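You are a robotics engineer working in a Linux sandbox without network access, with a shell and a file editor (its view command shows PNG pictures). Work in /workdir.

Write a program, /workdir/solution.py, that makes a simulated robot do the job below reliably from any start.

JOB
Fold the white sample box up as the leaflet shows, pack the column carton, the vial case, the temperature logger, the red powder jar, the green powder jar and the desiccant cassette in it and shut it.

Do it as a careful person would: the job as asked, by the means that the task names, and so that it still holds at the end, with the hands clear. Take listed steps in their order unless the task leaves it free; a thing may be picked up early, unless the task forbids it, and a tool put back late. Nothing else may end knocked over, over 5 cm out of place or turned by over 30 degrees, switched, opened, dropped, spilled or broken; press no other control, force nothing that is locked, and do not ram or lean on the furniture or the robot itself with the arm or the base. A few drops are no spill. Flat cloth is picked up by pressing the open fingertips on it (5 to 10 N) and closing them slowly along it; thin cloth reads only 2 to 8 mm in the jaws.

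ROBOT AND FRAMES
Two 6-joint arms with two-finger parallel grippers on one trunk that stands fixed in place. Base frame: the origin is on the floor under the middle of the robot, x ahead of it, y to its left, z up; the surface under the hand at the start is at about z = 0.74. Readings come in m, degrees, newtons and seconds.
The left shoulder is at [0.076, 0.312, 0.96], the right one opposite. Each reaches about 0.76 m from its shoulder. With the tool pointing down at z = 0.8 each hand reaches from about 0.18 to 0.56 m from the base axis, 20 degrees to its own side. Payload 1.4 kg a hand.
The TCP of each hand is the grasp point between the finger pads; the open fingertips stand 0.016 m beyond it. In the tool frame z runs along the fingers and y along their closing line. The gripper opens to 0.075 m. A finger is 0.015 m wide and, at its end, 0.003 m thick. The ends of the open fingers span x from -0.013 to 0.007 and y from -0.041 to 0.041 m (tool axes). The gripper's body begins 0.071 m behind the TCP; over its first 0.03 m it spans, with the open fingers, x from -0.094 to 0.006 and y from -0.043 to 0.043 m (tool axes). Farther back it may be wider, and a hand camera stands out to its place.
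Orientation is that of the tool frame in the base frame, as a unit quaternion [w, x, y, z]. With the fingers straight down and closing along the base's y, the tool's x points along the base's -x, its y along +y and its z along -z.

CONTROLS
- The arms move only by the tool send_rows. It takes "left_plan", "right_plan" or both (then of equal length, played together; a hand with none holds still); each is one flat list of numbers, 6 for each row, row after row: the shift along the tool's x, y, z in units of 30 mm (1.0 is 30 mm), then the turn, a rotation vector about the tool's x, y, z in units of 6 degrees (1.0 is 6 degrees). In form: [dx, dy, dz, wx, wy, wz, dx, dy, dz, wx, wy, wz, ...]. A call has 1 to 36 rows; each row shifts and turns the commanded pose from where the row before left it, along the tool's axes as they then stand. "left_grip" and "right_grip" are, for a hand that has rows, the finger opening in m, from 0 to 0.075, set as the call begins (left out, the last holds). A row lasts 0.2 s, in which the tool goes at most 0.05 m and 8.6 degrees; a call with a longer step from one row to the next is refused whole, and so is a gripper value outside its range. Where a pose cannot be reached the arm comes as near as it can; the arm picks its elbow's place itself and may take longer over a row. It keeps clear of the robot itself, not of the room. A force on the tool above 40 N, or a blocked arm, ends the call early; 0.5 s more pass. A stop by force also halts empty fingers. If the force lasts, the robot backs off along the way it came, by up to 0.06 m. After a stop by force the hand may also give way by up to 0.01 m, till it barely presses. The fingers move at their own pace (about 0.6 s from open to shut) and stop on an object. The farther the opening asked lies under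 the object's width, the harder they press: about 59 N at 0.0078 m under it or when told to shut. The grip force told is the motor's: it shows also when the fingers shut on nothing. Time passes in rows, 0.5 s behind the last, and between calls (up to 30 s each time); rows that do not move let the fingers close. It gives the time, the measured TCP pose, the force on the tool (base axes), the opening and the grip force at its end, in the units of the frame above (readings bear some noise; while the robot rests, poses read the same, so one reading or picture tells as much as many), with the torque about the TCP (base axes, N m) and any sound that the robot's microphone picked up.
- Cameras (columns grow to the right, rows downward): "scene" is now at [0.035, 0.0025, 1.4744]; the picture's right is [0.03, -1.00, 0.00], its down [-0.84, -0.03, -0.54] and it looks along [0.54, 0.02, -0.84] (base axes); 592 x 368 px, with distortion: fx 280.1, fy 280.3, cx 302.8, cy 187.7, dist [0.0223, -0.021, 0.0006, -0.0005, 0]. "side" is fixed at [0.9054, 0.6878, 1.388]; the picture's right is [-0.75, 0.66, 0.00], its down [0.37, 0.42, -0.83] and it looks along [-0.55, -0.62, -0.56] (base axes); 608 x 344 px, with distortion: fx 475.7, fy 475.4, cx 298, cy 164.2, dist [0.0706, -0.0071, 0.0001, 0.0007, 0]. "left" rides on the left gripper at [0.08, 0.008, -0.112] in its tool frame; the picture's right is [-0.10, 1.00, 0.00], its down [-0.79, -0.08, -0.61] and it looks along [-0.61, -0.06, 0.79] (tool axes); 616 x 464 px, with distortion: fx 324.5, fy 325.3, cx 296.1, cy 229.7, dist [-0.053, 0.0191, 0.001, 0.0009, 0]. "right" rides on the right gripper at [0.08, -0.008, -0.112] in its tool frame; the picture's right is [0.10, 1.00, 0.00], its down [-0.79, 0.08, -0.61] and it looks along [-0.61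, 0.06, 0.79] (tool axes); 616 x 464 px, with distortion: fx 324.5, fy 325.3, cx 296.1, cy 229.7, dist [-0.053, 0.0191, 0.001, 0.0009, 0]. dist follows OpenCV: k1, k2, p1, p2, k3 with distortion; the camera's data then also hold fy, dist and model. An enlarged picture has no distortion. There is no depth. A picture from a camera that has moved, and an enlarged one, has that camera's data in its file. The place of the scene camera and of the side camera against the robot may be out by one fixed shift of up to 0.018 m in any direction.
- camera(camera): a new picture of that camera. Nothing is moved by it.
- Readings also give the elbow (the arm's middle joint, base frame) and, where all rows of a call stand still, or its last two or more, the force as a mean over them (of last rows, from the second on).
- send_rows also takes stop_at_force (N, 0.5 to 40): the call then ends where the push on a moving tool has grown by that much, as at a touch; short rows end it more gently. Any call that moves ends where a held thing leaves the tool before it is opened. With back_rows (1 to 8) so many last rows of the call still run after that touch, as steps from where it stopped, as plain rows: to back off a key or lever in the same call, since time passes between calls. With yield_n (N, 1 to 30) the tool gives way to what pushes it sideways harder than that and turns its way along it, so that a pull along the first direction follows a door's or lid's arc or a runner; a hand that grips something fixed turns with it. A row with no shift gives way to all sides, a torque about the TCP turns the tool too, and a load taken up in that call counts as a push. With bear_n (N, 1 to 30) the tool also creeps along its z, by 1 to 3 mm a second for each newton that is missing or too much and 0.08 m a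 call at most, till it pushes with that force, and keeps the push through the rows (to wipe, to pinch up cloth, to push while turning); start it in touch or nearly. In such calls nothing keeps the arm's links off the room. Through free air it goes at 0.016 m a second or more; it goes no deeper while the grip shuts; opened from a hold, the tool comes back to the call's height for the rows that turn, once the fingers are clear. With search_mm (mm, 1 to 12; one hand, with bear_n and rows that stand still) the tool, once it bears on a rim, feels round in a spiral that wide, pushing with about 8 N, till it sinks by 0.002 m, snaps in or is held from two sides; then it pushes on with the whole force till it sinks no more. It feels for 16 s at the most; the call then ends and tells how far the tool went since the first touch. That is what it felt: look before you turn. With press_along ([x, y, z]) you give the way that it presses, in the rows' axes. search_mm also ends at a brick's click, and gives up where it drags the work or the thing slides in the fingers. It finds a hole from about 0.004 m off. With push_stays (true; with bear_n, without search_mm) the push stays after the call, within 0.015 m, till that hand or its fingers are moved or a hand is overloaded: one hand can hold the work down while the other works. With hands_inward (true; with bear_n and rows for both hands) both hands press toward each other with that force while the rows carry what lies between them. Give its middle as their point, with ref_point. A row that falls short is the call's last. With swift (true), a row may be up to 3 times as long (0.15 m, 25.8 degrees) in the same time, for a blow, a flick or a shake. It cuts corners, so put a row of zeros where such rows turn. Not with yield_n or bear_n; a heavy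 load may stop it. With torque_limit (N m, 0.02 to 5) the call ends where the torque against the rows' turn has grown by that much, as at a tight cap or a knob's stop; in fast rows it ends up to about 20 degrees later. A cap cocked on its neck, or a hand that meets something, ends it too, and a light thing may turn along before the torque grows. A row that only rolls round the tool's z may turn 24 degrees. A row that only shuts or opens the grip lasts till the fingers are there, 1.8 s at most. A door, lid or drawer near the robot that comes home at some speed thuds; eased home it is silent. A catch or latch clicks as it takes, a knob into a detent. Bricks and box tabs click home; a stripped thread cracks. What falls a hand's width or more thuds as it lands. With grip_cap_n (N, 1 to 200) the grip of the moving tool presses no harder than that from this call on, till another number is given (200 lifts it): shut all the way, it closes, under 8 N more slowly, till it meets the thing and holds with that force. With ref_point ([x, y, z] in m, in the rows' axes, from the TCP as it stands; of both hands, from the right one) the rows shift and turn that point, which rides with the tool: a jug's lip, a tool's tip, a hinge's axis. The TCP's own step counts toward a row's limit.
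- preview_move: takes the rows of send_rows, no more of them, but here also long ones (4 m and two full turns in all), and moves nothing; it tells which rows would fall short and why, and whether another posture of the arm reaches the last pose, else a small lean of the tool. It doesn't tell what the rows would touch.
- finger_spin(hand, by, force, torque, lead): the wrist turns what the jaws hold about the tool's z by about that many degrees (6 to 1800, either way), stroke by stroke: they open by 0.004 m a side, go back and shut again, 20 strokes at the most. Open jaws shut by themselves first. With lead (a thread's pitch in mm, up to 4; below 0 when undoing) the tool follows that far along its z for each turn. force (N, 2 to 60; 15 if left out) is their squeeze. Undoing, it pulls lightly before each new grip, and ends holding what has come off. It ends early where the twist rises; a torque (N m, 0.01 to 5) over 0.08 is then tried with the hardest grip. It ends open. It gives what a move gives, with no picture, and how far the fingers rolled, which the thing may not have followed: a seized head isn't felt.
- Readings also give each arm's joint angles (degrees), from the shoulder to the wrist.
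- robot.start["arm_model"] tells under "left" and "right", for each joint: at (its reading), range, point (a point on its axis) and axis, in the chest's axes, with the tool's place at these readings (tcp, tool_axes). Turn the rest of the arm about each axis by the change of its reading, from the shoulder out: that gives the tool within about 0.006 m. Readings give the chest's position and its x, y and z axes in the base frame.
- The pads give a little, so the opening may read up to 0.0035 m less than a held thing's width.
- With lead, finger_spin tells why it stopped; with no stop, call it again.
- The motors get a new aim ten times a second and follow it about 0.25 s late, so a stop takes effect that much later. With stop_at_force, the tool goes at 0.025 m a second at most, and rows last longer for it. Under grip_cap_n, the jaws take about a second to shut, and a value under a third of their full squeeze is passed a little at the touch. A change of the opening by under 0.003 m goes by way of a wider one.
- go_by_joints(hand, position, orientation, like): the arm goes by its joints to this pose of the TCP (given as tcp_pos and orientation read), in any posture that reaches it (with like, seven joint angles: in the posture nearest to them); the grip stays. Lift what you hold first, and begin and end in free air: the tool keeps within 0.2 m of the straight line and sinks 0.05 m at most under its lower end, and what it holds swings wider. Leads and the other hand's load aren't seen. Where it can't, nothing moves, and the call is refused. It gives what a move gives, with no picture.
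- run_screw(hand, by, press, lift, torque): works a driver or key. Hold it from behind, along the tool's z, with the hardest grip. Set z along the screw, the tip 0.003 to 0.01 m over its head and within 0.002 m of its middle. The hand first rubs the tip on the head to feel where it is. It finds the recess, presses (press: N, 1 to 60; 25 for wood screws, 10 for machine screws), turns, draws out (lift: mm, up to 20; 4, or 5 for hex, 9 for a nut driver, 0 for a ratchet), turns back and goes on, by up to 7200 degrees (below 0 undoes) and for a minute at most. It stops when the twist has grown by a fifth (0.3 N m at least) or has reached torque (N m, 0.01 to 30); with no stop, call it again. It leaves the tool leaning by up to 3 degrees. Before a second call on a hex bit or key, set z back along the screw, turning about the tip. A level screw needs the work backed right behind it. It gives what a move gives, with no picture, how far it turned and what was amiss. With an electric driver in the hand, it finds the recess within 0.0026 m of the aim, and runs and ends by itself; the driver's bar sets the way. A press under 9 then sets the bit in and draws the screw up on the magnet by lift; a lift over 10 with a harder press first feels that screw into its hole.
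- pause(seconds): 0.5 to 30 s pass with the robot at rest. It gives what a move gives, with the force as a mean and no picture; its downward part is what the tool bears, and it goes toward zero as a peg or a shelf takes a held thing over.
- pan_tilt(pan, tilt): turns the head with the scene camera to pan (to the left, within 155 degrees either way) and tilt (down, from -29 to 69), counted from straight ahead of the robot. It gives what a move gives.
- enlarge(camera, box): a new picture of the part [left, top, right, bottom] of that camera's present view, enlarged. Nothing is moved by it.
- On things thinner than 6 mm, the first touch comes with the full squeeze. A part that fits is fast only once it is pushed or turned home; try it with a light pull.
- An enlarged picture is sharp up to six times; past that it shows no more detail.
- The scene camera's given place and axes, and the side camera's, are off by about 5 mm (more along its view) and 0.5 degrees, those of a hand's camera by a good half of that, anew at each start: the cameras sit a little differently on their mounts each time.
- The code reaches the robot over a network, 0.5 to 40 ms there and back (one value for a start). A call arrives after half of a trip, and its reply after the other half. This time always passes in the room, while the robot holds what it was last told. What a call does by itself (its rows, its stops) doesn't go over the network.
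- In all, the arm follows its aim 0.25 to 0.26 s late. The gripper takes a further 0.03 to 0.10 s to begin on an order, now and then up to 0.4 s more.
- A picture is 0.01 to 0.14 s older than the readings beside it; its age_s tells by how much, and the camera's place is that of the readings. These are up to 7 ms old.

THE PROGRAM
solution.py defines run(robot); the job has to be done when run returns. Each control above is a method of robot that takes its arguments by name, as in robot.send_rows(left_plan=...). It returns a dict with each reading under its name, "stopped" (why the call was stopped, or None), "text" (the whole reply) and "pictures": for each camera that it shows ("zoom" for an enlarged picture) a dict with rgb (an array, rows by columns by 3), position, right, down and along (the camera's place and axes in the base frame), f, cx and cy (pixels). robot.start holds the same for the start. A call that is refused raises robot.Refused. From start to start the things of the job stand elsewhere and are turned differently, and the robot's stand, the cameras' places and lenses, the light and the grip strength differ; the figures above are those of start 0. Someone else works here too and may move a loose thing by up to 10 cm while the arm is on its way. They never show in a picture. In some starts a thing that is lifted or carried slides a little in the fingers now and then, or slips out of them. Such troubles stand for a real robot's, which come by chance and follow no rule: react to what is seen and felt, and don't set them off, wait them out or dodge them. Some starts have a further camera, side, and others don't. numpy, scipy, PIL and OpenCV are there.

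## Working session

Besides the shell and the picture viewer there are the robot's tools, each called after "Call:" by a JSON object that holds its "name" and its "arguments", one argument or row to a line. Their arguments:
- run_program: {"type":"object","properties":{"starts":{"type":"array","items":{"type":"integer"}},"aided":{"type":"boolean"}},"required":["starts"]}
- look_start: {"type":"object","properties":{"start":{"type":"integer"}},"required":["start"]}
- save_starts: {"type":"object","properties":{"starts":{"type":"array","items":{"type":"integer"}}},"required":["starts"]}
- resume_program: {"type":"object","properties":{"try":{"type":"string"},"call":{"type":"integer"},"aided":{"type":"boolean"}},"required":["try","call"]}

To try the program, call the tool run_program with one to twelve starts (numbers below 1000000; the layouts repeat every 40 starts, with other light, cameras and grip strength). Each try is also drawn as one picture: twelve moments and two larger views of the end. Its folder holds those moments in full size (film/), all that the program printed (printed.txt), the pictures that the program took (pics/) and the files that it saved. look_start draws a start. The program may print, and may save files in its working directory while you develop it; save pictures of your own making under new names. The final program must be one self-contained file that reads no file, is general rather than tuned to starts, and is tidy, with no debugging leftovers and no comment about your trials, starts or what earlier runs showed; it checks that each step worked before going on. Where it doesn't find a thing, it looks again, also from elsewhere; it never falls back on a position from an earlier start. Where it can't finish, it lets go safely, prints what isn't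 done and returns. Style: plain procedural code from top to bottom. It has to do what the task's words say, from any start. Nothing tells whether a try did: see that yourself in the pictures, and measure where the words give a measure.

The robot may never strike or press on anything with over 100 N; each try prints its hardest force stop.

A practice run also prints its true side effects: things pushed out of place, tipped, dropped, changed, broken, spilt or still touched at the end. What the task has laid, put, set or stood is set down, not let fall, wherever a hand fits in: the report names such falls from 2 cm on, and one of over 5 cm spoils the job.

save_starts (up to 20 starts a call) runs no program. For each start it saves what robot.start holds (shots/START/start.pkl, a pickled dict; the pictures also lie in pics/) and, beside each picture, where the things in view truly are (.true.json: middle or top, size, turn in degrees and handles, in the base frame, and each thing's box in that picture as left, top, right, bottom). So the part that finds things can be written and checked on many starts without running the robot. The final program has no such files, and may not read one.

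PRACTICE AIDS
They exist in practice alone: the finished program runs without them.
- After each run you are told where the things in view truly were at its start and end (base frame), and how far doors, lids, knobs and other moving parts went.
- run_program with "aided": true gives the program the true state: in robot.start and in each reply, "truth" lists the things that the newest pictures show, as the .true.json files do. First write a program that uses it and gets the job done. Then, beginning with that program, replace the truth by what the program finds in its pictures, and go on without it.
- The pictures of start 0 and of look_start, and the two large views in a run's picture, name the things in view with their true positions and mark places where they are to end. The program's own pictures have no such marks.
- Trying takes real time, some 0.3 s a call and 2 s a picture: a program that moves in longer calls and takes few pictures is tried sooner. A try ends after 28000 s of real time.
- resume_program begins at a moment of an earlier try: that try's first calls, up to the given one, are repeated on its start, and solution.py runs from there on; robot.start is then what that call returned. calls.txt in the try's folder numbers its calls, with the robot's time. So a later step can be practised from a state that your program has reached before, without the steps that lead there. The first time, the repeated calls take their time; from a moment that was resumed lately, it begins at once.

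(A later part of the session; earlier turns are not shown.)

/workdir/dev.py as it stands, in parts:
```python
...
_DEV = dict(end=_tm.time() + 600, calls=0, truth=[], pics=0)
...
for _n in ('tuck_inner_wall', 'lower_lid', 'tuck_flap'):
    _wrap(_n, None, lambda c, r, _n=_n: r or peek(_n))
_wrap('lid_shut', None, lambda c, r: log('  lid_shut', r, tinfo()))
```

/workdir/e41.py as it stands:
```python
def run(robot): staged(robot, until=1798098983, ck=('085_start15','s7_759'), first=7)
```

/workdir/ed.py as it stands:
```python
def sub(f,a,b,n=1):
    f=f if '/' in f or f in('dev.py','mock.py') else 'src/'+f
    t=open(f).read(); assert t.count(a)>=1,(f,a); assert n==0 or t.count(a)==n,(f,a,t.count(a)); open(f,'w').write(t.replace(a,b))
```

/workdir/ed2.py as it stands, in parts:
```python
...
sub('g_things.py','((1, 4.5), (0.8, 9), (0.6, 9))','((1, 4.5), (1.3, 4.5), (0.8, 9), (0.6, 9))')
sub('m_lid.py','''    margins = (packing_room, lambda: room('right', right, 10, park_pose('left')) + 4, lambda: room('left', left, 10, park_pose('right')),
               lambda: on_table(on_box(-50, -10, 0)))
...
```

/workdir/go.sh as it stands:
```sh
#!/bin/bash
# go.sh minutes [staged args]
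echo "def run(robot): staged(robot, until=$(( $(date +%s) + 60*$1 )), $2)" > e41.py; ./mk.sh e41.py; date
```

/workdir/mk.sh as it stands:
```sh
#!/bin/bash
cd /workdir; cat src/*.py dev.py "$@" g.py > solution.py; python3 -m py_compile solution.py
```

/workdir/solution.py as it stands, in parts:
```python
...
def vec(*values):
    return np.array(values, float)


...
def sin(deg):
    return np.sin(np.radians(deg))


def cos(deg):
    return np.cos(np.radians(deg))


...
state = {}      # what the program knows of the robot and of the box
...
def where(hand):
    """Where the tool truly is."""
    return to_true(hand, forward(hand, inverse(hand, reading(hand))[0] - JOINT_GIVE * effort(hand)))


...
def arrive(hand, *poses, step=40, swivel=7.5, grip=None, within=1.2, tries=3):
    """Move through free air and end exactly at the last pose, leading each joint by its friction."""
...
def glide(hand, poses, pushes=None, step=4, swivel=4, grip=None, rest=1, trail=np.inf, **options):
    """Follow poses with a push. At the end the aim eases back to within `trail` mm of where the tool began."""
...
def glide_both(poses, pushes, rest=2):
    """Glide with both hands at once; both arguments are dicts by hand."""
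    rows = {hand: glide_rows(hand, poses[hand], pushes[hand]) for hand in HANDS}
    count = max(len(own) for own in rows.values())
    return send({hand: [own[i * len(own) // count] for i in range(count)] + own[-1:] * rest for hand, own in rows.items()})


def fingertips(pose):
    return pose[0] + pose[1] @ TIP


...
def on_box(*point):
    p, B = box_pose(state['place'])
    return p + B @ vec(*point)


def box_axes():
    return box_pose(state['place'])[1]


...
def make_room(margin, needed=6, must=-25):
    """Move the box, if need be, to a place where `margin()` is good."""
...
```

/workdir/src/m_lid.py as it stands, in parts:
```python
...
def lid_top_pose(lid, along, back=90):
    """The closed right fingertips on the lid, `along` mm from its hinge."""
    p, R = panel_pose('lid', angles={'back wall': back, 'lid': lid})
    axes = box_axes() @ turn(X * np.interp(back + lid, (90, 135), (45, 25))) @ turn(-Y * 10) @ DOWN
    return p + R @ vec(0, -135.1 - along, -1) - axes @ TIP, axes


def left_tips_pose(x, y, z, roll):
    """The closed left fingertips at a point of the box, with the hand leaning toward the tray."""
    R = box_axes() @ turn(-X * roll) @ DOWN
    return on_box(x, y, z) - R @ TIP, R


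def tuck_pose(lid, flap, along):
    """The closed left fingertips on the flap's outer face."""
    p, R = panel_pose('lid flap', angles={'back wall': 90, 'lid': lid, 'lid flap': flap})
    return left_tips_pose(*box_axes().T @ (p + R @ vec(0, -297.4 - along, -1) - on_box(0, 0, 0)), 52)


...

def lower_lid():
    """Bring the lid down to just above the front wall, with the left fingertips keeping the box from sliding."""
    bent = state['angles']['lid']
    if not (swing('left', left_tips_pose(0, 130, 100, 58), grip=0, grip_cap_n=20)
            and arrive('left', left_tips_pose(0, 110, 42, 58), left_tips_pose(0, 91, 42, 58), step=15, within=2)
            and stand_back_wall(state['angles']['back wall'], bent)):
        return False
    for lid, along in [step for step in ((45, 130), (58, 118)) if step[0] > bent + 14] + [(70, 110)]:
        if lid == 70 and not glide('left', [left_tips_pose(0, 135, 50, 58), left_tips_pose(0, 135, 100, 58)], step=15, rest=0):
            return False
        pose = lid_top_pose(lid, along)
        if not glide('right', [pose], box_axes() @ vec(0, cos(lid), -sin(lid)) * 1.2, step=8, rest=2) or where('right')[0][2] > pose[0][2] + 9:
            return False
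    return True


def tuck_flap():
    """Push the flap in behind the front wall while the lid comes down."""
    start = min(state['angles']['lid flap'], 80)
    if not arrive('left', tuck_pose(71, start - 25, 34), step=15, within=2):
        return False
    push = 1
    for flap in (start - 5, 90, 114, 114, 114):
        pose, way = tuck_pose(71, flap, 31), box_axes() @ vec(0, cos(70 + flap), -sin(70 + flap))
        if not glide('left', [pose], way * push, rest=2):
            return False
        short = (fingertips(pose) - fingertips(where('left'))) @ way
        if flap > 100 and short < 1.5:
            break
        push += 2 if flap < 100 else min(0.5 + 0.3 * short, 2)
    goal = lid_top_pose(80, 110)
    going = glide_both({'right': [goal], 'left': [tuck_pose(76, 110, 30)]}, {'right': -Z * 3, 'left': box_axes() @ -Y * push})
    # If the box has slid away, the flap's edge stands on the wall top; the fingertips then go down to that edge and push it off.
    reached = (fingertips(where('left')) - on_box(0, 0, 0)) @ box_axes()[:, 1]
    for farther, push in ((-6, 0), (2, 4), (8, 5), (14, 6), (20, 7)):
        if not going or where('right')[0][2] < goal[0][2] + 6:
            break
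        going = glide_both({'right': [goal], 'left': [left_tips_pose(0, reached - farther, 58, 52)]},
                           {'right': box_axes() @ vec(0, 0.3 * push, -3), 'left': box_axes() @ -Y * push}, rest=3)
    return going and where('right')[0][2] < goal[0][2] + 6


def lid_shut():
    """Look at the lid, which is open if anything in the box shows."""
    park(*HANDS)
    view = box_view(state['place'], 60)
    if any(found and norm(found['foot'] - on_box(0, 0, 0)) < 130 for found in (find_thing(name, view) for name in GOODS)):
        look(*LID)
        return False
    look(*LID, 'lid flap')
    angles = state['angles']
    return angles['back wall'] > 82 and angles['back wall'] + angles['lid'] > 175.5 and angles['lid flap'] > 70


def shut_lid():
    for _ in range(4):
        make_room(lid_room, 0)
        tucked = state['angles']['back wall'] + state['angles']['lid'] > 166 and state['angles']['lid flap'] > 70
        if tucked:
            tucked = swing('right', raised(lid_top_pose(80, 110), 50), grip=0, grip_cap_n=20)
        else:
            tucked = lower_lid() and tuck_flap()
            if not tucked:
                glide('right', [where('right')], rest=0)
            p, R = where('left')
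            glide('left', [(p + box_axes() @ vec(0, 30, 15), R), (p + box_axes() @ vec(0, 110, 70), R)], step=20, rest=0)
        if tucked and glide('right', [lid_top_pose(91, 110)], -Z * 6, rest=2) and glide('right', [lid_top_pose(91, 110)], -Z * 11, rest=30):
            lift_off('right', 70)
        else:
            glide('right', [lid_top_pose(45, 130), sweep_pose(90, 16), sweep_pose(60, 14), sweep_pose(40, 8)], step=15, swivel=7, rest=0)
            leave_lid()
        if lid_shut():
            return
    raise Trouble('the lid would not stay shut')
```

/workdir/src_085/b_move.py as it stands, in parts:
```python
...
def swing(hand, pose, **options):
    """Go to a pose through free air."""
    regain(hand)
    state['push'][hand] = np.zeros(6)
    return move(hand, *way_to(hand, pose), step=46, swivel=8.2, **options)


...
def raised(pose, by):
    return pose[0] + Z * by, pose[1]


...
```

```bash
cd /workdir && cat src/a_core.py src/b_move.py
```

```text
import cv2
import numpy as np
from scipy.ndimage import map_coordinates
from scipy.optimize import least_squares
from scipy.spatial.distance import cdist
from scipy.spatial.transform import Rotation

# ---------------------------------------------------------------- geometry
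# Lengths are in mm and angles in degrees. A pose is a pair (position, rotation matrix).

X, Y, Z = np.eye(3)
DOWN = np.diag([-1.0, 1.0, -1.0])
TABLE = 740.0


def vec(*values):
    return np.array(values, float)


def norm(v):
    return float(np.linalg.norm(v))


def unit(v):
    return np.asarray(v, float) / np.linalg.norm(v)


def sin(deg):
    return np.sin(np.radians(deg))


def cos(deg):
    return np.cos(np.radians(deg))


def atan2(y, x):
    return np.degrees(np.arctan2(y, x))


def turn(rotvec):
    """Rotation matrix of a rotation vector in degrees."""
    return cv2.Rodrigues(np.radians(np.asarray(rotvec, float)))[0]


def rotvec(R):
    return np.degrees(Rotation.from_matrix(R).as_rotvec())


def blend(a, b, t):
    return a[0] + (b[0] - a[0]) * t, a[1] @ turn(rotvec(a[1].T @ b[1]) * t)


# ---------------------------------------------------------------- arm model

HANDS = ('left', 'right')
MIRROR = {'left': -1, 'right': 1}
ARM_BASE = {'left': vec(60, 300, 960.1), 'right': vec(60, -300, 960.1)}
UPPER_ARM, FOREARM, FOREARM_BEND, WRIST = 264.0, 252.7, 13.75, 74.0
WRIST_TO_TCP = vec(44.5, 0, 166.4)
JOINT_RANGE = np.array([[-148, 173], [-88, 118], [2, 175], [-88, 88], [2, 178], [-118, 118]], float)
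JOINT_GIVE = vec(0, 0.04, -0.04, 0.65, 0.35, 0)       # degrees per N m, not seen by the encoders
JOINT_STIFFNESS = vec(75, 75, 75, 11, 11, 11)          # N m per radian
JOINT_LAG = vec(0.15, 0.6, 0.45, 0.2, 0.35, 0.28)     # degrees that friction keeps a joint short of its aim


def chain(hand, q):
    """The tool's pose, and a point and the axis of each joint."""
    s = MIRROR[hand]
    R1 = turn(Z * s * q[0])
    shoulder = ARM_BASE[hand] + R1 @ X * 20
    elbow = shoulder + R1 @ vec(sin(q[1]), 0, cos(q[1])) * UPPER_ARM
    slope = q[1] + q[2] - FOREARM_BEND
    knuckle = elbow + R1 @ vec(sin(slope), 0, cos(slope)) * FOREARM
    R4 = R1 @ turn(Y * (q[1] + q[2] + q[3]))
    wrist = knuckle + R4 @ Z * WRIST
    R5 = R4 @ turn(X * s * (q[4] - 90))
    R = R5 @ turn(Z * s * q[5])
    points = np.array([ARM_BASE[hand], shoulder, elbow, knuckle, wrist, wrist])
    axes = np.array([s * Z, R1 @ Y, R1 @ Y, R1 @ Y, s * R4 @ X, s * R5 @ Z])
    return (wrist + R @ WRIST_TO_TCP, R), points, axes


def forward(hand, q):
    return chain(hand, q)[0]


def joint_room(q):
    return min((q - JOINT_RANGE[:, 0]).min(), (JOINT_RANGE[:, 1] - q).min())


def inverse(hand, pose):
    """Joint angles for a pose, and the margin left to the joints' ends and to the full stretch."""
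    p, R = pose
    s = MIRROR[hand]
    w = p - R @ WRIST_TO_TCP - ARM_BASE[hand]
    swing = atan2(w[1], w[0])
    M = turn(-Z * swing) @ R
    pitch = atan2(M[0, 2], M[2, 2]) % 360
    side = -np.degrees(np.arcsin(np.clip(M[1, 2], -1, 1)))
    N = (turn(Y * pitch) @ turn(X * side)).T @ M
    out = np.hypot(w[0], w[1]) - 20 - WRIST * sin(pitch)
    up = w[2] - WRIST * cos(pitch)
    span = np.hypot(out, up)
    bend = np.degrees(np.arccos(np.clip((span ** 2 - UPPER_ARM ** 2 - FOREARM ** 2) / (2 * UPPER_ARM * FOREARM), -1, 1)))
    q2 = atan2(out, up) - atan2(FOREARM * sin(bend), UPPER_ARM + FOREARM * cos(bend))
    q3 = bend + FOREARM_BEND
    q = vec(s * swing, q2, q3, pitch - q2 - q3, 90 + s * side, s * atan2(N[1, 0], N[0, 0]))
    return q, min(joint_room(q), UPPER_ARM + FOREARM - span)


def sag(hand, q):
    """How far the arm's own weight bends each joint beyond its reading."""
    (p, R), points, axes = chain(hand, q)
    masses = vec(0, 1.25, 0.85, 0.46, 0.35, 0.75)
    middles = np.vstack([(points[:4] + points[1:5]) / 2, points[4], points[4] + R @ vec(5, 0, 80)])
    levers = np.triu(np.ones((6, 6))) * masses @ middles - np.cumsum(masses[::-1])[::-1, None] * points
    return JOINT_GIVE * 0.00981 * (levers[:, 0] * axes[:, 1] - levers[:, 1] * axes[:, 0])


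# ---------------------------------------------------------------- moving

class Trouble(Exception):
    """A step can't be done."""


TIP = vec(0, 0, 16)
PLATE = vec(-200, -450, 835), vec(164, 450, 880)      # the robot's base plate
ALONG_LINKS = np.array([np.interp(np.arange(4), (t - 1, t, t + 1), (0, 1, 0)) for t in np.r_[0.2:1:0.2, 1:2:1 / 6, 2:3.1:0.5]])
state = {}      # what the program knows of the robot and of the box


def reading(hand):
    reply = state['reply']
    w, x, y, z = reply[hand + '_orientation']
    return np.array(reply[hand + '_tcp_pos']) * 1000, Rotation.from_quat([x, y, z, w]).as_matrix()


def to_true(hand, pose):
    q = inverse(hand, pose)[0]
    p, R = forward(hand, q + state['offsets'][hand] + sag(hand, q))
    return p + state['base_error'][hand], R


def to_read(hand, pose):
    q = inverse(hand, (pose[0] - state['base_error'][hand], pose[1]))[0] - state['offsets'][hand]
    return forward(hand, q - sag(hand, q))


def effort(hand):
    """The torque that each joint exerts beyond its friction."""
    lag = inverse(hand, state['command'][hand])[0] - inverse(hand, reading(hand))[0]
    return np.radians(lag - np.clip(lag, -JOINT_LAG, JOINT_LAG)) * JOINT_STIFFNESS


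def where(hand):
    """Where the tool truly is."""
    return to_true(hand, forward(hand, inverse(hand, reading(hand))[0] - JOINT_GIVE * effort(hand)))


def aim(hand):
    """Where the tool has been told to be."""
    return to_true(hand, state['command'][hand])


def opening(hand):
    return state['reply'][hand + '_opening'] * 1000


def force(hand):
    return np.array(state['reply'][hand + '_ft_force'])


def reachable(hand, poses, margin=3):
    return all(min(inverse(hand, pose)[1], inverse(hand, to_read(hand, pose))[1]) > margin for pose in poses)


def arm_spheres(hand, pose, width):
    """Spheres (x, y, z, radius) that cover a hand and its arm."""
    (p, R), joints, axes = chain(hand, inverse(hand, pose)[0])
    wide = max(width / 2 + 26, 46) - 25
    own = [(x, s * y, z, r) for s in (-1, 1) for x, y, z, r in ((-3, width / 2 + 2, 6, 12), (-20, width / 2 + 3, -35, 26), (-69, wide, -82, 27), (-18, wide, -82, 27))]
    own = np.array(own + [(-44.5, 0, -130, 45), (78, 0, -115, 24)])
    own[:, :3] = p + own[:, :3] @ R.T
    links = np.full((len(ALONG_LINKS) + 1, 4), 42.0)
    links[:-1, :3] = ALONG_LINKS @ joints[1:5]
    links[-1, :3] = joints[4] - axes[4] * MIRROR[hand] * 55
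    return np.vstack([own, links])


def clearance(hand, pose, width, theirs):
    """The gap between an arm and the plate, the spheres of the other arm or the end of the work area."""
    own = arm_spheres(hand, pose, width)
    arms = cdist(own[:, :3], theirs[:, :3]) - own[:, 3:] - theirs[:, 3]
    plate = np.linalg.norm(own[:, :3] - own[:, :3].clip(*PLATE), axis=1) - own[:, 3]
    return min(arms.min(), plate.min(), (own[:, 1] - own[:, 3]).min() - state['right end'] + 10)


def least(margins):
    """The least of some margins, or the first one that is well below zero."""
    lowest = np.inf
    for margin in margins:
        lowest = min(lowest, margin)
        if lowest < -15:
            break
    return lowest


def room(hand, poses, width=75, other=None):
    """The least margin along some poses: to the joints' ends, to the full stretch and to the robot itself."""
    name = HANDS[1 - HANDS.index(hand)]
    theirs = arm_spheres(name, reading(name) if other is None else other, opening(name))

    def margin(pose):
        q, free = inverse(hand, (pose[0] - state['base_error'][hand], pose[1]))
        return free if free < -15 else min(free, joint_room(q - state['offsets'][hand]), clearance(hand, pose, width, theirs))

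    return least(margin(pose) for pose in poses)


def first_fit(options, margin, enough=15):
    """The first option whose margin is enough, or else the one with the most."""
    best = None
    for option in options:
        value = margin(option)
        if best is None or value > best[0]:
            best = value, option
        if value >= enough:
            break
    return best[1]


def send(plans, grips=None, batch=36, **options):
    """Play lists of poses (as the motors read them), one list for each hand. False if the move was cut short."""
    count = max(len(plan) for plan in plans.values())
    for first in range(0, count, batch):
        args = {hand + '_grip': float(np.clip(width, 0, 75)) / 1000 for hand, width in (grips or {}).items() if width is not None}
        for hand, plan in plans.items():
            rows = []
            for i in range(first, min(first + batch, count)):
                (p0, R0), (p1, R1) = state['command'][hand], plan[min(i, len(plan) - 1)]
                rows += list(R0.T @ (p1 - p0) / 30) + list(rotvec(R0.T @ R1) / 6)
                state['command'][hand] = p1, R1
            args[hand + '_plan'] = [float(value) for value in rows]
        reply = state['reply'] = state['robot'].send_rows(**args, **options)
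        state['clicks'] += reply['text'].count('click')
        if reply['stopped'] or 'out of reach' in reply['text']:
            for hand in HANDS if reply['stopped'] else plans:
                state['command'][hand] = reading(hand)
                state['push'][hand] = np.zeros(6)
                state['lost'][hand] = True
            return False
    return True


def plan(hand, poses, step=40, swivel=7.5, start=None):
    """Cut a way through true poses into rows of at most `step` mm and `swivel` degrees."""
    rows, last = [], start or aim(hand)
    for pose in poses:
        count = max(1, int(np.ceil(max(norm(pose[0] - last[0]) / step, norm(rotvec(last[1].T @ pose[1])) / swivel) - 1e-6)))
        rows += [to_read(hand, blend(last, pose, (i + 1) / count)) for i in range(count)]
        last = pose
    return rows


def move(hand, *poses, step=40, swivel=7.5, grip=None, rest=0, **options):
    rows = plan(hand, poses, step, swivel)
    return send({hand: rows + rows[-1:] * rest}, {hand: grip}, **options)


def shift(hand, by, **options):
    p, R = aim(hand)
    return move(hand, (p + by, R), **options)


def set_grip(hand, width, rows=3, **options):
    return send({hand: [state['command'][hand]] * rows}, {hand: width}, **options)


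def regain(hand):
    """After a move that was cut short, give the arm an absolute aim again."""
    if state['lost'][hand]:
        reply = state['reply']
        state['command'][hand] = reading(hand)
        try:
            state['reply'] = state['robot'].go_by_joints(hand=hand, position=reply[hand + '_tcp_pos'],
                                                         orientation=reply[hand + '_orientation'], like=reply[hand + '_joint angles'])
            state['lost'][hand] = False
        except state['robot'].Refused:
            pass


def by_joints(hand, pose, start=None, count=4):
    """Poses on the way to a pose, evenly spaced in the joints."""
    q0, q1 = inverse(hand, start or aim(hand))[0], inverse(hand, pose)[0]
    return [forward(hand, q0 + (q1 - q0) * i / count) for i in range(1, count)] + [pose]


def way_to(hand, pose):
    """Poses that lead to a pose, with a detour if the straight way comes near the robot itself."""
    start = aim(hand)
    middle, R = by_joints(hand, pose, count=2)[0]
    aside = -Y * MIRROR[hand]
    detours = [(middle + way * far, R) for far in (50, 100, 150) for way in (X, aside, unit(X + aside), Z, unit(X + Z))]
    ways = [by_joints(hand, pose, count=8)] + [by_joints(hand, via, count=5) + by_joints(hand, pose, via, 5) for via in detours]
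    enough = min(room(hand, [start, pose]), 20) - 2
    way = first_fit(ways, lambda way: room(hand, way), enough)
    return way[1::2] if way is ways[0] else way


def swing(hand, pose, **options):
    """Go to a pose through free air."""
    regain(hand)
    state['push'][hand] = np.zeros(6)
    return move(hand, *way_to(hand, pose), step=46, swivel=8.2, **options)


def arrive(hand, *poses, step=40, swivel=7.5, grip=None, within=1.2, tries=3):
    """Move through free air and end exactly at the last pose, leading each joint by its friction."""
    rows = plan(hand, poses, step, swivel)
    goal = inverse(hand, rows[-1])[0]
    now = inverse(hand, reading(hand))[0]
    lead = np.zeros(6)
    for row in rows:
        q = inverse(hand, row)[0]
        lead = np.where(np.abs(q - now) > 0.15, np.sign(q - now) * JOINT_LAG, lead)
        now = np.where(np.abs(q - now) > 0.15, q, now)
    if not send({hand: rows + [forward(hand, goal + lead)] * 2}, {hand: grip}):
        return False
    for _ in range(tries):
        p, R = where(hand)
        if norm(p - poses[-1][0]) < within and norm(rotvec(R.T @ poses[-1][1])) < within / 2:
            break
        miss = goal - inverse(hand, reading(hand))[0]
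        lead = np.where(np.abs(miss) < 0.1, lead, np.where(miss * lead > 0, lead + miss * 0.8, np.sign(miss) * JOINT_LAG * 0.7))
        if np.abs(miss).max() > 3 or not send({hand: [forward(hand, goal + lead.clip(-3 * JOINT_LAG, 3 * JOINT_LAG))] * 2}):
            return False
    return True


def wrench(R, push, point=TIP, torque=(0, 0, 0)):
    """A push (N) at a point of the tool, as a force and a torque (N m) about the TCP."""
    return np.concatenate([push, np.cross(R @ point / 1000, push) + torque])


def loaded(hand, pose, load):
    """The aim that makes the soft arm, held up at this pose, exert a wrench."""
    q = inverse(hand, pose)[0]
    (p, R), points, axes = chain(hand, q)
    torque = np.sum(axes * (np.cross((p - points) / 1000, load[:3]) + load[3:]), 1)
    return forward(hand, q + np.degrees(torque / JOINT_STIFFNESS) + JOINT_GIVE * torque)


def glide_rows(hand, poses, pushes=None, step=4, swivel=4):
    """Rows that follow poses closely and push on the way as given; each joint is led by its friction."""
    pushes = np.atleast_2d(np.zeros(3) if pushes is None else np.asarray(pushes, float))
    pushes = [push if len(push) == 6 else wrench(pose[1], push) for pose, push in zip(poses, np.broadcast_to(pushes, (len(poses), pushes.shape[1])))]
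    last, before, rows = where(hand), state['push'][hand], []
    lead = np.clip(inverse(hand, state['command'][hand])[0] - inverse(hand, reading(hand))[0], -JOINT_LAG, JOINT_LAG) * (norm(before) == 0)
    q = inverse(hand, last)[0]
    for pose, push in zip(poses, pushes):
        need = max(norm(pose[0] - last[0]) / step, norm(rotvec(last[1].T @ pose[1])) / swivel, norm(push - before) / 4)
        count = max(1, int(np.ceil(need - 1e-6)))
        for i in range(1, count + 1):
            here = blend(last, pose, i / count)
            change = inverse(hand, here)[0] - q
            q = q + change
            lead = np.clip(lead + 4 * change, -JOINT_LAG, JOINT_LAG)
            bearing = loaded(hand, here, before + (push - before) * i / count)
            rows.append(forward(hand, inverse(hand, bearing)[0] + lead))
        last, before = pose, push
    state['push'][hand] = np.array(before)
    return plan(hand, rows, step=max(step, 20) + 10)


def glide(hand, poses, pushes=None, step=4, swivel=4, grip=None, rest=1, trail=np.inf, **options):
    """Follow poses with a push. At the end the aim eases back to within `trail` mm of where the tool began."""
    rows = glide_rows(hand, poses, pushes, step, swivel)
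    rows += rows[-1:] * rest
    now, last = where(hand), to_true(hand, rows[-1])
    if norm(last[0] - now[0]) > trail:
        rows += plan(hand, [blend(now, last, trail / norm(last[0] - now[0]))], 30, start=last)
    return send({hand: rows}, {hand: grip}, **options)


def firmest(hand, pose, press):
    """As much of a downward press as a call may end with, for the soft arm must not trail its aim by too much."""
    give = norm(loaded(hand, pose, wrench(pose[1], -Z * press))[0] - pose[0]) / press
    return min(press, 48 / max(give - 3.3, 0.1))


def glide_both(poses, pushes, rest=2):
    """Glide with both hands at once; both arguments are dicts by hand."""
    rows = {hand: glide_rows(hand, poses[hand], pushes[hand]) for hand in HANDS}
    count = max(len(own) for own in rows.values())
    return send({hand: [own[i * len(own) // count] for i in range(count)] + own[-1:] * rest for hand, own in rows.items()})


def fingertips(pose):
    return pose[0] + pose[1] @ TIP


def raised(pose, by):
    return pose[0] + Z * by, pose[1]


def eased(hand, pose):
    """A pose, tilted about the fingertips if the wrist would be at the end of its range."""
    for _ in range(5):
        q = inverse(hand, pose)[0]
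        R = turn(-chain(hand, q)[2][3] * max(q[3] - 82, 0) * 0.5) @ pose[1]
        pose = pose[0] + (pose[1] - R) @ TIP, R
    return pose


def lift_off(hand, by=80, **options):
    pose = where(hand)
    glide(hand, [raised(pose, 2), eased(hand, raised(pose, by))], step=20, rest=0, **options)
    regain(hand)


def park_pose(hand, spin=0):
    return forward(hand, vec(-28, -20, 97, 68, 90, spin))


def park(*hands):
    """Swing hands out of the scene camera's view."""
    for _ in range(2):
        goals = {hand: park_pose(hand, np.clip(inverse(hand, where(hand))[0][5], -55, 80)) for hand in hands}
        hands = [hand for hand in hands if norm(where(hand)[0] - goals[hand][0]) > 40]
        for hand in hands:
            regain(hand)
            state['push'][hand] = np.zeros(6)
        if not hands or send({hand: plan(hand, way_to(hand, goals[hand]), 46, 8.2) for hand in hands}):
            break


def withdraw(hand, by=35):
    """Turn the whole arm outward about its base."""
    q = inverse(hand, aim(hand))[0]
    return move(hand, *by_joints(hand, forward(hand, q - vec(by, 0, 0, 0, 0, 0))))


def begin(robot):
    start = robot.start
    state.update(robot=robot, reply=start, offsets={}, base_error={}, mount={}, mount_error={}, command={}, push={}, lost={}, clicks=0)
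    for hand in HANDS:
        state['command'][hand] = p, _ = reading(hand)
        state['lost'][hand] = False
        state['push'][hand] = np.zeros(6)
        state['offsets'][hand] = np.zeros(6)
        state['base_error'][hand] = np.zeros(3)
        state['mount_error'][hand] = np.zeros(6)
        R = Rotation.from_matrix(np.array(start['arm_model'][hand]['tool_axes']).T).as_matrix()
        at, axes = given_pose(start['pictures'][hand])
        state['mount'][hand] = R.T @ (at - p), R.T @ axes
    state.update({'scene_error': np.zeros(6), 'right end': -np.inf})
```

```bash
cd /workdir && cp -r src src_088 && python3 - <<'E'
from ed import sub
sub('m_lid.py', '''def lower_lid():
    """Bring the lid down to just above the front wall, with the left fingertips keeping the box from sliding."""''', '''def lower_lid(hold):
    """Bring the lid down to just above the front wall, with the left fingertips keeping the box from sliding."""''')
sub('m_lid.py', "+ [(70, 110)]:", "+ [(70, hold)]:")
old = open('src/m_lid.py').read()
a, b = old.index('def tuck_flap():'), old.index('def lid_shut():')
new = '''def tuck_flap(hold):
    """Push the flap in behind the front wall while the lid comes down. The right fingertips, `hold` mm from the hinge, brace the box."""
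    start = min(state['angles']['lid flap'], 80)
    if not arrive('left', tuck_pose(71, start - 25, 34), step=15, within=2):
        return False
    push, spring = 1, box_axes() @ vec(0, cos(70), -sin(70)) * 132 / hold
    for flap in (start - 5, 90, 114, 114, 114):
        pose, way = tuck_pose(71, flap, 35), box_axes() @ vec(0, cos(70 + flap), -sin(70 + flap))
        if not glide_both({'right': [lid_top_pose(70, hold)], 'left': [pose]}, {'right': spring + box_axes() @ Y * 0.4 * (push - 1), 'left': way * push}):
            return False
        short = (fingertips(pose) - fingertips(where('left'))) @ way
        if flap > 100 and short < 1.5:
            break
        push += 2 if flap < 100 else min(0.5 + 0.3 * short, 2)
    goal, last = lid_top_pose(80, hold), tuck_pose(76, 110, 31)
    down, near = 330 / hold, goal[0][2] + hold / 18
    going = glide_both({'right': [goal], 'left': [last]}, {'right': box_axes() @ vec(0, 0.3 * push, -down), 'left': box_axes() @ -Y * push})
    # If the box has slid away, the flap's edge stands on the wall top; the fingertips then go down to that edge and push it off.
    reached = (fingertips(where('left')) - on_box(0, 0, 0)) @ box_axes()[:, 1]
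    for farther, push in ((-6, 0), (2, 4), (8, 5), (14, 6), (20, 7)):
        if not going or where('right')[0][2] < near:
            break
        last = left_tips_pose(0, reached - farther, 58, 52)
        going = glide_both({'right': [goal], 'left': [last]}, {'right': box_axes() @ vec(0, 0.3 * push, -down), 'left': box_axes() @ -Y * push}, rest=3)
    return going and where('right')[0][2] < near and fingertips(where('left'))[2] < fingertips(last)[2] + 11


'''
open('src/m_lid.py','w').write(old[:a]+new+old[b:])
sub('m_lid.py', '''    for _ in range(4):
        make_room(lid_room, 0)''', '''    for hold in (110, 75, 60, 75):
        make_room(lid_room, 0)''')
sub('m_lid.py', "lower_lid() and tuck_flap()", "lower_lid(hold) and tuck_flap(hold)")
E
sed -i "s/_wrap(_n, None, lambda c, r, _n=_n: r or peek(_n))/_wrap(_n, None, lambda c, r, *a, _n=_n: r or peek(_n))/" dev.py
./go.sh 10 "ck=('085_start15','s7_759'), first=7"
cat >> solution.py <<'E'
_tf = tuck_flap
def tuck_flap(hold):
    if not _DEV.get('failed'):
        _DEV['failed'] = True
        arrive('left', tuck_pose(71, 41, 34), step=15, within=2)
        glide('right', [lid_top_pose(82, 110)], -Z * 2, rest=4)
        return False
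    _DEV['n'] = _DEV.get('n', 0) + 1
    if _DEV['n'] > 2: raise TimeoutError()
    return _tf(hold)
E
python3 -m py_compile solution.py
```

```text
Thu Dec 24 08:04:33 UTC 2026
```

Call:
{"name": "resume_program", "arguments": {
  "try": "085_start15",
  "call": 759,
  "aided": true
}}

```text
start 15: the program ran to its end; ended at 1635 s after 49 calls; force stops 0; side effects: none; picture: runs/089_start15/film.png
truly, at the start (base frame, m): white sample box middle [0.47, -0.282, 0.741], turned -163.0 degrees; column carton middle [0.583, 0.062, 0.754], turned -87.0 degrees; white sample box inside top [0.471, -0.283, 0.743], turned -163.0 degrees; vial case middle [0.513, 0.104, 0.754], turned -96.0 degrees; temperature logger middle [0.513, 0.01, 0.752], turned -10.0 degrees; red powder jar middle [0.441, 0.112, 0.754], turned -90.0 degrees; green powder jar middle [0.441, 0.012, 0.754], turned -90.0 degrees; desiccant cassette middle [0.383, 0.061, 0.753], turned -95.0 degrees; white sample box right front ear middle [0.317, -0.212, 0.741], turned to -0.0 degrees (shut 90.0, open 0.0); white sample box inner wall middle [0.421, -0.124, 0.741], turned to -0.0 degrees (shut 90.0, open 0.0); white sample box wall top middle [0.429, -0.15, 0.741], turned to -0.0 degrees (shut 90.0, open 0.0); white sample box front wall middle [0.437, -0.176, 0.741], turned to -0.0 degrees (shut 90.0, open 0.0); folded teal scrub top middle [0.519, 0.536, 0.769], turned -89.0 degrees; folded teal scrub top middle [0.536, 0.541, 0.749], turned -91.0 degrees; white sample box right side middle [0.35, -0.319, 0.741], turned to 0.0 degrees (shut 90.0, open 0.0); white sample box left front ear middle [0.557, -0.137, 0.741], turned to -0.0 degrees (shut 90.0, open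 0.0)
truly, at the end (base frame, m): white sample box middle [0.39, -0.138, 0.741], turned 176.0 degrees; column carton middle [0.46, -0.151, 0.753], turned -94.0 degrees; white sample box inside top [0.39, -0.14, 0.743], turned 176.0 degrees; vial case middle [0.405, -0.179, 0.753], turned -94.0 degrees; temperature logger middle [0.415, -0.107, 0.751], turned -96.0 degrees; red powder jar middle [0.345, -0.186, 0.753], turned -96.0 degrees; green powder jar middle [0.332, -0.14, 0.753], turned -100.0 degrees; desiccant cassette middle [0.373, -0.098, 0.752], turned -94.0 degrees; white sample box right back ear middle [0.309, -0.216, 0.766], turned to 89.6 degrees (shut 90.0, open 0.0); white sample box back wall middle [0.384, -0.225, 0.766], turned to 87.7 degrees (shut 90.0, open 0.0); white sample box left back ear middle [0.458, -0.227, 0.766], turned to 89.4 degrees (shut 90.0, open 0.0); white sample box lid middle [0.389, -0.145, 0.787], turned to 94.4 degrees (shut 90.0, open 0.0); folded teal scrub top middle [0.519, 0.536, 0.769], turned -89.0 degrees; white sample box right lid wing middle [0.294, -0.136, 0.768], turned to 92.6 degrees (shut 90.0, open 0.0); white sample box right side middle [0.288, -0.131, 0.766], turned to 89.6 degrees (shut 90.0, open 0.0); folded teal scrub top middle [0.536, 0.541, 0.749], turned -91.0 degrees
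truly, parts that move: white sample box right front ear turns from 90 (shut) to 0 (open) degrees: -0 at the start, -0 to -0 on the way, -0 at the end; white sample box inner wall turns from 90 (shut) to 0 (open) degrees: -0 at the start, -0 to 95.7 on the way, 95.7 at the end; white sample box wall top turns from 90 (shut) to 0 (open) degrees: -0 at the start, -0 to 84.1 on the way, 83.4 at the end; white sample box front wall turns from 90 (shut) to 0 (open) degrees: -0 at the start, -0 to 89.4 on the way, 89.4 at the end; white sample box right side turns from 90 (shut) to 0 (open) degrees: 0 at the start, 0 to 89.6 on the way, 89.6 at the end; white sample box left front ear turns from 90 (shut) to 0 (open) degrees: -0 at the start, -0 to -0 on the way, -0 at the end; white sample box lid flap turns from 90 (shut) to 0 (open) degrees: 66.3 at the start, 54.1 to 109.9 on the way, 85.4 at the end; white sample box right lid wing turns from 90 (shut) to 0 (open) degrees: 93 at the start, 92.6 to 93 on the way, 92.6 at the end
DONE
```

```bash
cd /workdir && cat runs/089*/log.txt | cut -c1-170 | head -70
```

```text
   sweep #766 L=30 LF=66 [-0.  1.  0.] R [-21. 167.] L [91. 40.]
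   lower #767 L=46 LF=66 [-0.  1.  0.] R [  5. 143.] L [91. 40.]
   lower #768 B=90 L=58 LF=66 [-0.  1.  0.] R [ 14. 115.] L [91. 40.]
   lower #769 B=90 L=58 LF=66 [-0.  1.  0.] R [ 14. 115.] L [134.  99.]
   lower #770 B=90 L=71 LF=66 [-0. -0.  0.] R [18. 89.] L [134. 100.]
   tuck_ #773 L=84 LF=54 [-0. -0.  0.] R [21. 64.] L [99. 93.]
   shut_ #774 L=84 LF=54 [-0. -0.  0.] R [21. 65.] L [99. 93.]
   shut_ #775 L=84 LF=54 [-0. -0.  0.] R [21. 65.] L [207. 162.]
   shut_ #776 B=52 L=48 LF=54 nBE=86 [-0. -0.  0.] R [-224.  128.] L [207. 162.]
  look #780 t1566 B=60 L=36 (B=52 L=48) [ 388. -147.   -3.] 0.25 
  look #781 t1566 B=54 L=42 (B=52 L=48) [ 388. -146.   -3.] 0.18 
  lid_shut False nS~89 fS~89 nFE~90 fFE~90 nBE=86 fBE=86 F~89 T~84 I~95 B=52 L=48 nW=93 fW=93 LF=54 box [ 387. -147.   -2.]
   stand #790 B=85 L=61 LF=54 nBE=89 [-0.  1. -0.] R [-40.  87.] L [92. 40.]
   lower #791 B=85 L=66 LF=54 [-0.  1. -0.] R [ 12. 111.] L [92. 40.]
   lower #792 B=85 L=66 LF=54 [-0.  1. -0.] R [ 12. 111.] L [134. 101.]
   lower #793 B=86 L=78 LF=54 [-0.  0. -0.] R [-12.  77.] L [134. 101.]
   both #798 B=86 L=78 LF=54 [-0.  0. -0.] R [-14.  77.] L [92. 78.]
   both #799 B=86 L=78 LF=78 [-0. -2. -0.] R [-14.  77.] L [79. 70.]
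   both #800 B=86 L=78 LF=110 [ 0. -5. -0.] R [-14.  78.] L [63. 69.]
   both #801 B=87 L=87 LF=90 [ -0. -10.  -0.] R [-13.  62.] L [67. 55.]
   shut_ #802 B=87 L=89 LF=90 [ -0. -10.  -0.] R [-13.  60.] L [175. 125.]
   shut_ #803 B=91 L=92 LF=89 [ 2.  9. -1.] R [15. 49.] L [175. 125.]
   shut_ #804 B=91 L=92 LF=89 [ 2.  9. -1.] R [15. 49.] L [175. 125.]
  look #808 t1633 B=94 L=86 LF=91 (B=88 L=94) [ 391. -143.   -4.] 0.36 ERR [ 0.8 -5.  -0.4]
  lid_shut True nS=90 fS~89 nFE~90 fFE~90 nBE=90 fBE=89 F~89 T~83 I~96 B=88 L=94 nW=93 fW~92 LF~89 box [ 390. -138.   -4.]
CHECKPOINT s8_808 t 1633.3
   real 138 cpu 17
```

```bash
cd /workdir && python3 - <<'E'
from ed import sub
sub('m_lid.py', '''            tucked = swing('right', raised(lid_top_pose(80, 110), 50), grip=0, grip_cap_n=20)''', '''            hold = 110
            tucked = swing('right', raised(lid_top_pose(80, hold), 50), grip=0, grip_cap_n=20)''')
sub('m_lid.py', "[lid_top_pose(91, 110)], -Z * 6, rest=2) and glide('right', [lid_top_pose(91, 110)], -Z * 11", "[lid_top_pose(91, hold)], -Z * 6, rest=2) and glide('right', [lid_top_pose(91, hold)], -Z * 11")
E
cat mock.py | head -60; cat t29.py
```

```text
exec(open('off.py').read())
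import sys,time,collections
def log(*a):
    if '-v' in sys.argv: print(*a)
trace=rlog=hemlog=say=checkpoint=peek=sighted=spotted=lambda *a: None
wrist_force=true_place=lambda *a: 0
class Mock:
    class Refused(Exception): pass
    def __init__(s,start): s.start=start; s.r=dict(start); s.t=0; s.calls=0
    def pose(s,h):
        w,x,y,z=s.r[h+'_orientation']; return np.array(s.r[h+'_tcp_pos'])*1000,Rotation.from_quat([x,y,z,w]).as_matrix()
    def put(s,h,p,R): s.r[h+'_tcp_pos']=list(p/1000); s.r[h+'_orientation']=list(np.roll(Rotation.from_matrix(R).as_quat(),1))
    def send_rows(s,**k):
        n=0; s.calls+=1
        for h in HANDS:
            if h+'_plan' in k:
                rows=np.reshape(k[h+'_plan'],(-1,6)); n=len(rows); assert 1<=n<=36,n
                p,R=s.cmd.get(h) or s.pose(h)
                for r in rows:
                    assert norm(r[:3])*30<=50 and norm(r[3:])*6<=8.6,(r,h)
                    p=p+R@r[:3]*30; R=R@turn(r[3:]*6)
                    m=inverse(h,(p,R))[1]
                    if m<0: s.bad[(s.stage,h,sys._getframe(3).f_code.co_name,sys._getframe(2).f_code.co_name)].append(round(m))
                s.cmd[h]=p,R
                # the arm stays where the load holds it
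                tp=to_true(h,(p,R)); q=inverse(h,tp)[0]; g=q.copy()
                for _ in range(25): g=g+0.5*(q-inverse(h,loaded(h,forward(h,g),state['push'][h]))[0])
                pose=forward(h,g); tq=np.radians(q-g)*JOINT_STIFFNESS
                s.put(h,*to_read(h,forward(h,g+JOINT_GIVE*tq*0.93)))
                if h+'_grip' in k:
                    assert 0<=k[h+'_grip']<=0.075
                    s.r[h+'_opening']=max(k[h+'_grip'],s.floor(h)/1000)
            else: assert h+'_grip' not in k
        s.t+=n*0.2+0.5; s.r.update(stopped=None,text=''); return dict(s.r)
    def floor(s,h):
        names=[f.function for f in __import__('inspect').stack(0)]
        return 52 if 'lift_flap' in names else s.held if h=='left' and 'pack' in names else 2.2
    def go_by_joints(s,**k): return dict(s.r)
def mock(st,edge):
    global look,glance,find_things,find_thing,hand_view,shift_box
    begin_off(st); r=Mock(state['robot'].start); r.cmd={}; r.bad=collections.defaultdict(list); r.stage=0; begin(r); park(*HANDS)
    T={t['name']:t for ff in glob.glob(f'shots/{st}/pics/*.true.json') for t in (lambda d:d if isinstance(d,list) else d.get('things',d))(json.load(open(ff)))}
    b=T['white sample box']; pl=state['place']=vec(b['centre'][0]*1e3,b['centre'][1]*1e3,b['yaw']%360-180); A=state['angles']={n:0 for n in PANELS}
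    state['shifts']=0; state['right end']=pl[1]-520
    P=map_points(); ty=T['vial case']['centre'][1]*1e3-42
    if edge is None:
        pic=r.start['pictures']['scene']; keep=state['reply']; state['reply']=r.start; map_table(make_view(pic,given_pose(pic))); state['reply']=keep; edge=state['table edge']
    other=(P[...,1]>ty-112)|((P[...,0]>edge+(345 if edge<200 else 395))&(P[...,1]>pl[1]-200))
    state['free']=cv2.distanceTransform(1-other.astype(np.uint8),cv2.DIST_L2,3)*4; state['table edge']=edge
    things={n:dict(foot=vec(T[n]['centre'][0]*1e3,T[n]['centre'][1]*1e3,743),heading=T[n]['yaw'],size=GOODS[n][0]) for n in GOODS}
    def look(*names,expected=None):
        park(*HANDS)
        if expected is not None: state['place']=expected+0.; log('   moved to',expected)
        if not names: return
        n=names[0]; a=A[n]
        if names==HEM:
            if a<40: A[n]=44
            else: A.update(zip(HEM,(89,85,94)))
        elif names[:2]==LID: A.update(zip(names,(42,10) if len(names)==2 else (90,90,90)))
        elif n.endswith(' ear'): A[n]=85
# run the mock with the dev wrappers in place, to catch errors in them
s=open('mock.py').read()
s=s.replace("def log(*a):\n    if '-v' in sys.argv: print(*a)\ntrace=rlog=hemlog=say=checkpoint=peek=sighted=spotted=lambda *a: None\nwrist_force=true_place=lambda *a: 0\n","exec(open('dev.py').read())\ncheckpoint=peek=lambda *a: None\n")
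s=s.replace("r.held=0; out=[]","r.held=0; out=[]; r.r['t']=0")
exec(s)
```

```bash
cd /workdir && timeout 200 python3 mock.py "[3,15]" 2>&1 | tail -8; cp -r src src_090; ./go.sh 72 ''; grep -n "def staged" -A3 solution.py | head; tail -3 solution.py
```

```text
3 edge 272.0 tray 104 [431, -240, 2]  [368, -200, -8]=13 [392, -116, 8] [392, -116, 8]=9   shifts 3
      
15 edge 304.0 tray 62 [392, -284, 24]  [380, -200, -8]=6 [404, -144, 0] [404, -144, 0]=9   shifts 5
      col -87/26/6:15,20
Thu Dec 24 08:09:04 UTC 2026
2229:def staged(robot, ck=None, first=0, last=99, until=0):
2230-    robot = _Proxy(robot); t0 = _tm.time(); _DEV['end'] = until
2231-    if ck: restore(robot, *ck)
2232-    else:
_wrap('lid_shut', None, lambda c, r: log('  lid_shut', r, tinfo()))
def run(robot): staged(robot, until=1798104064, )
run = guarded(run)
```

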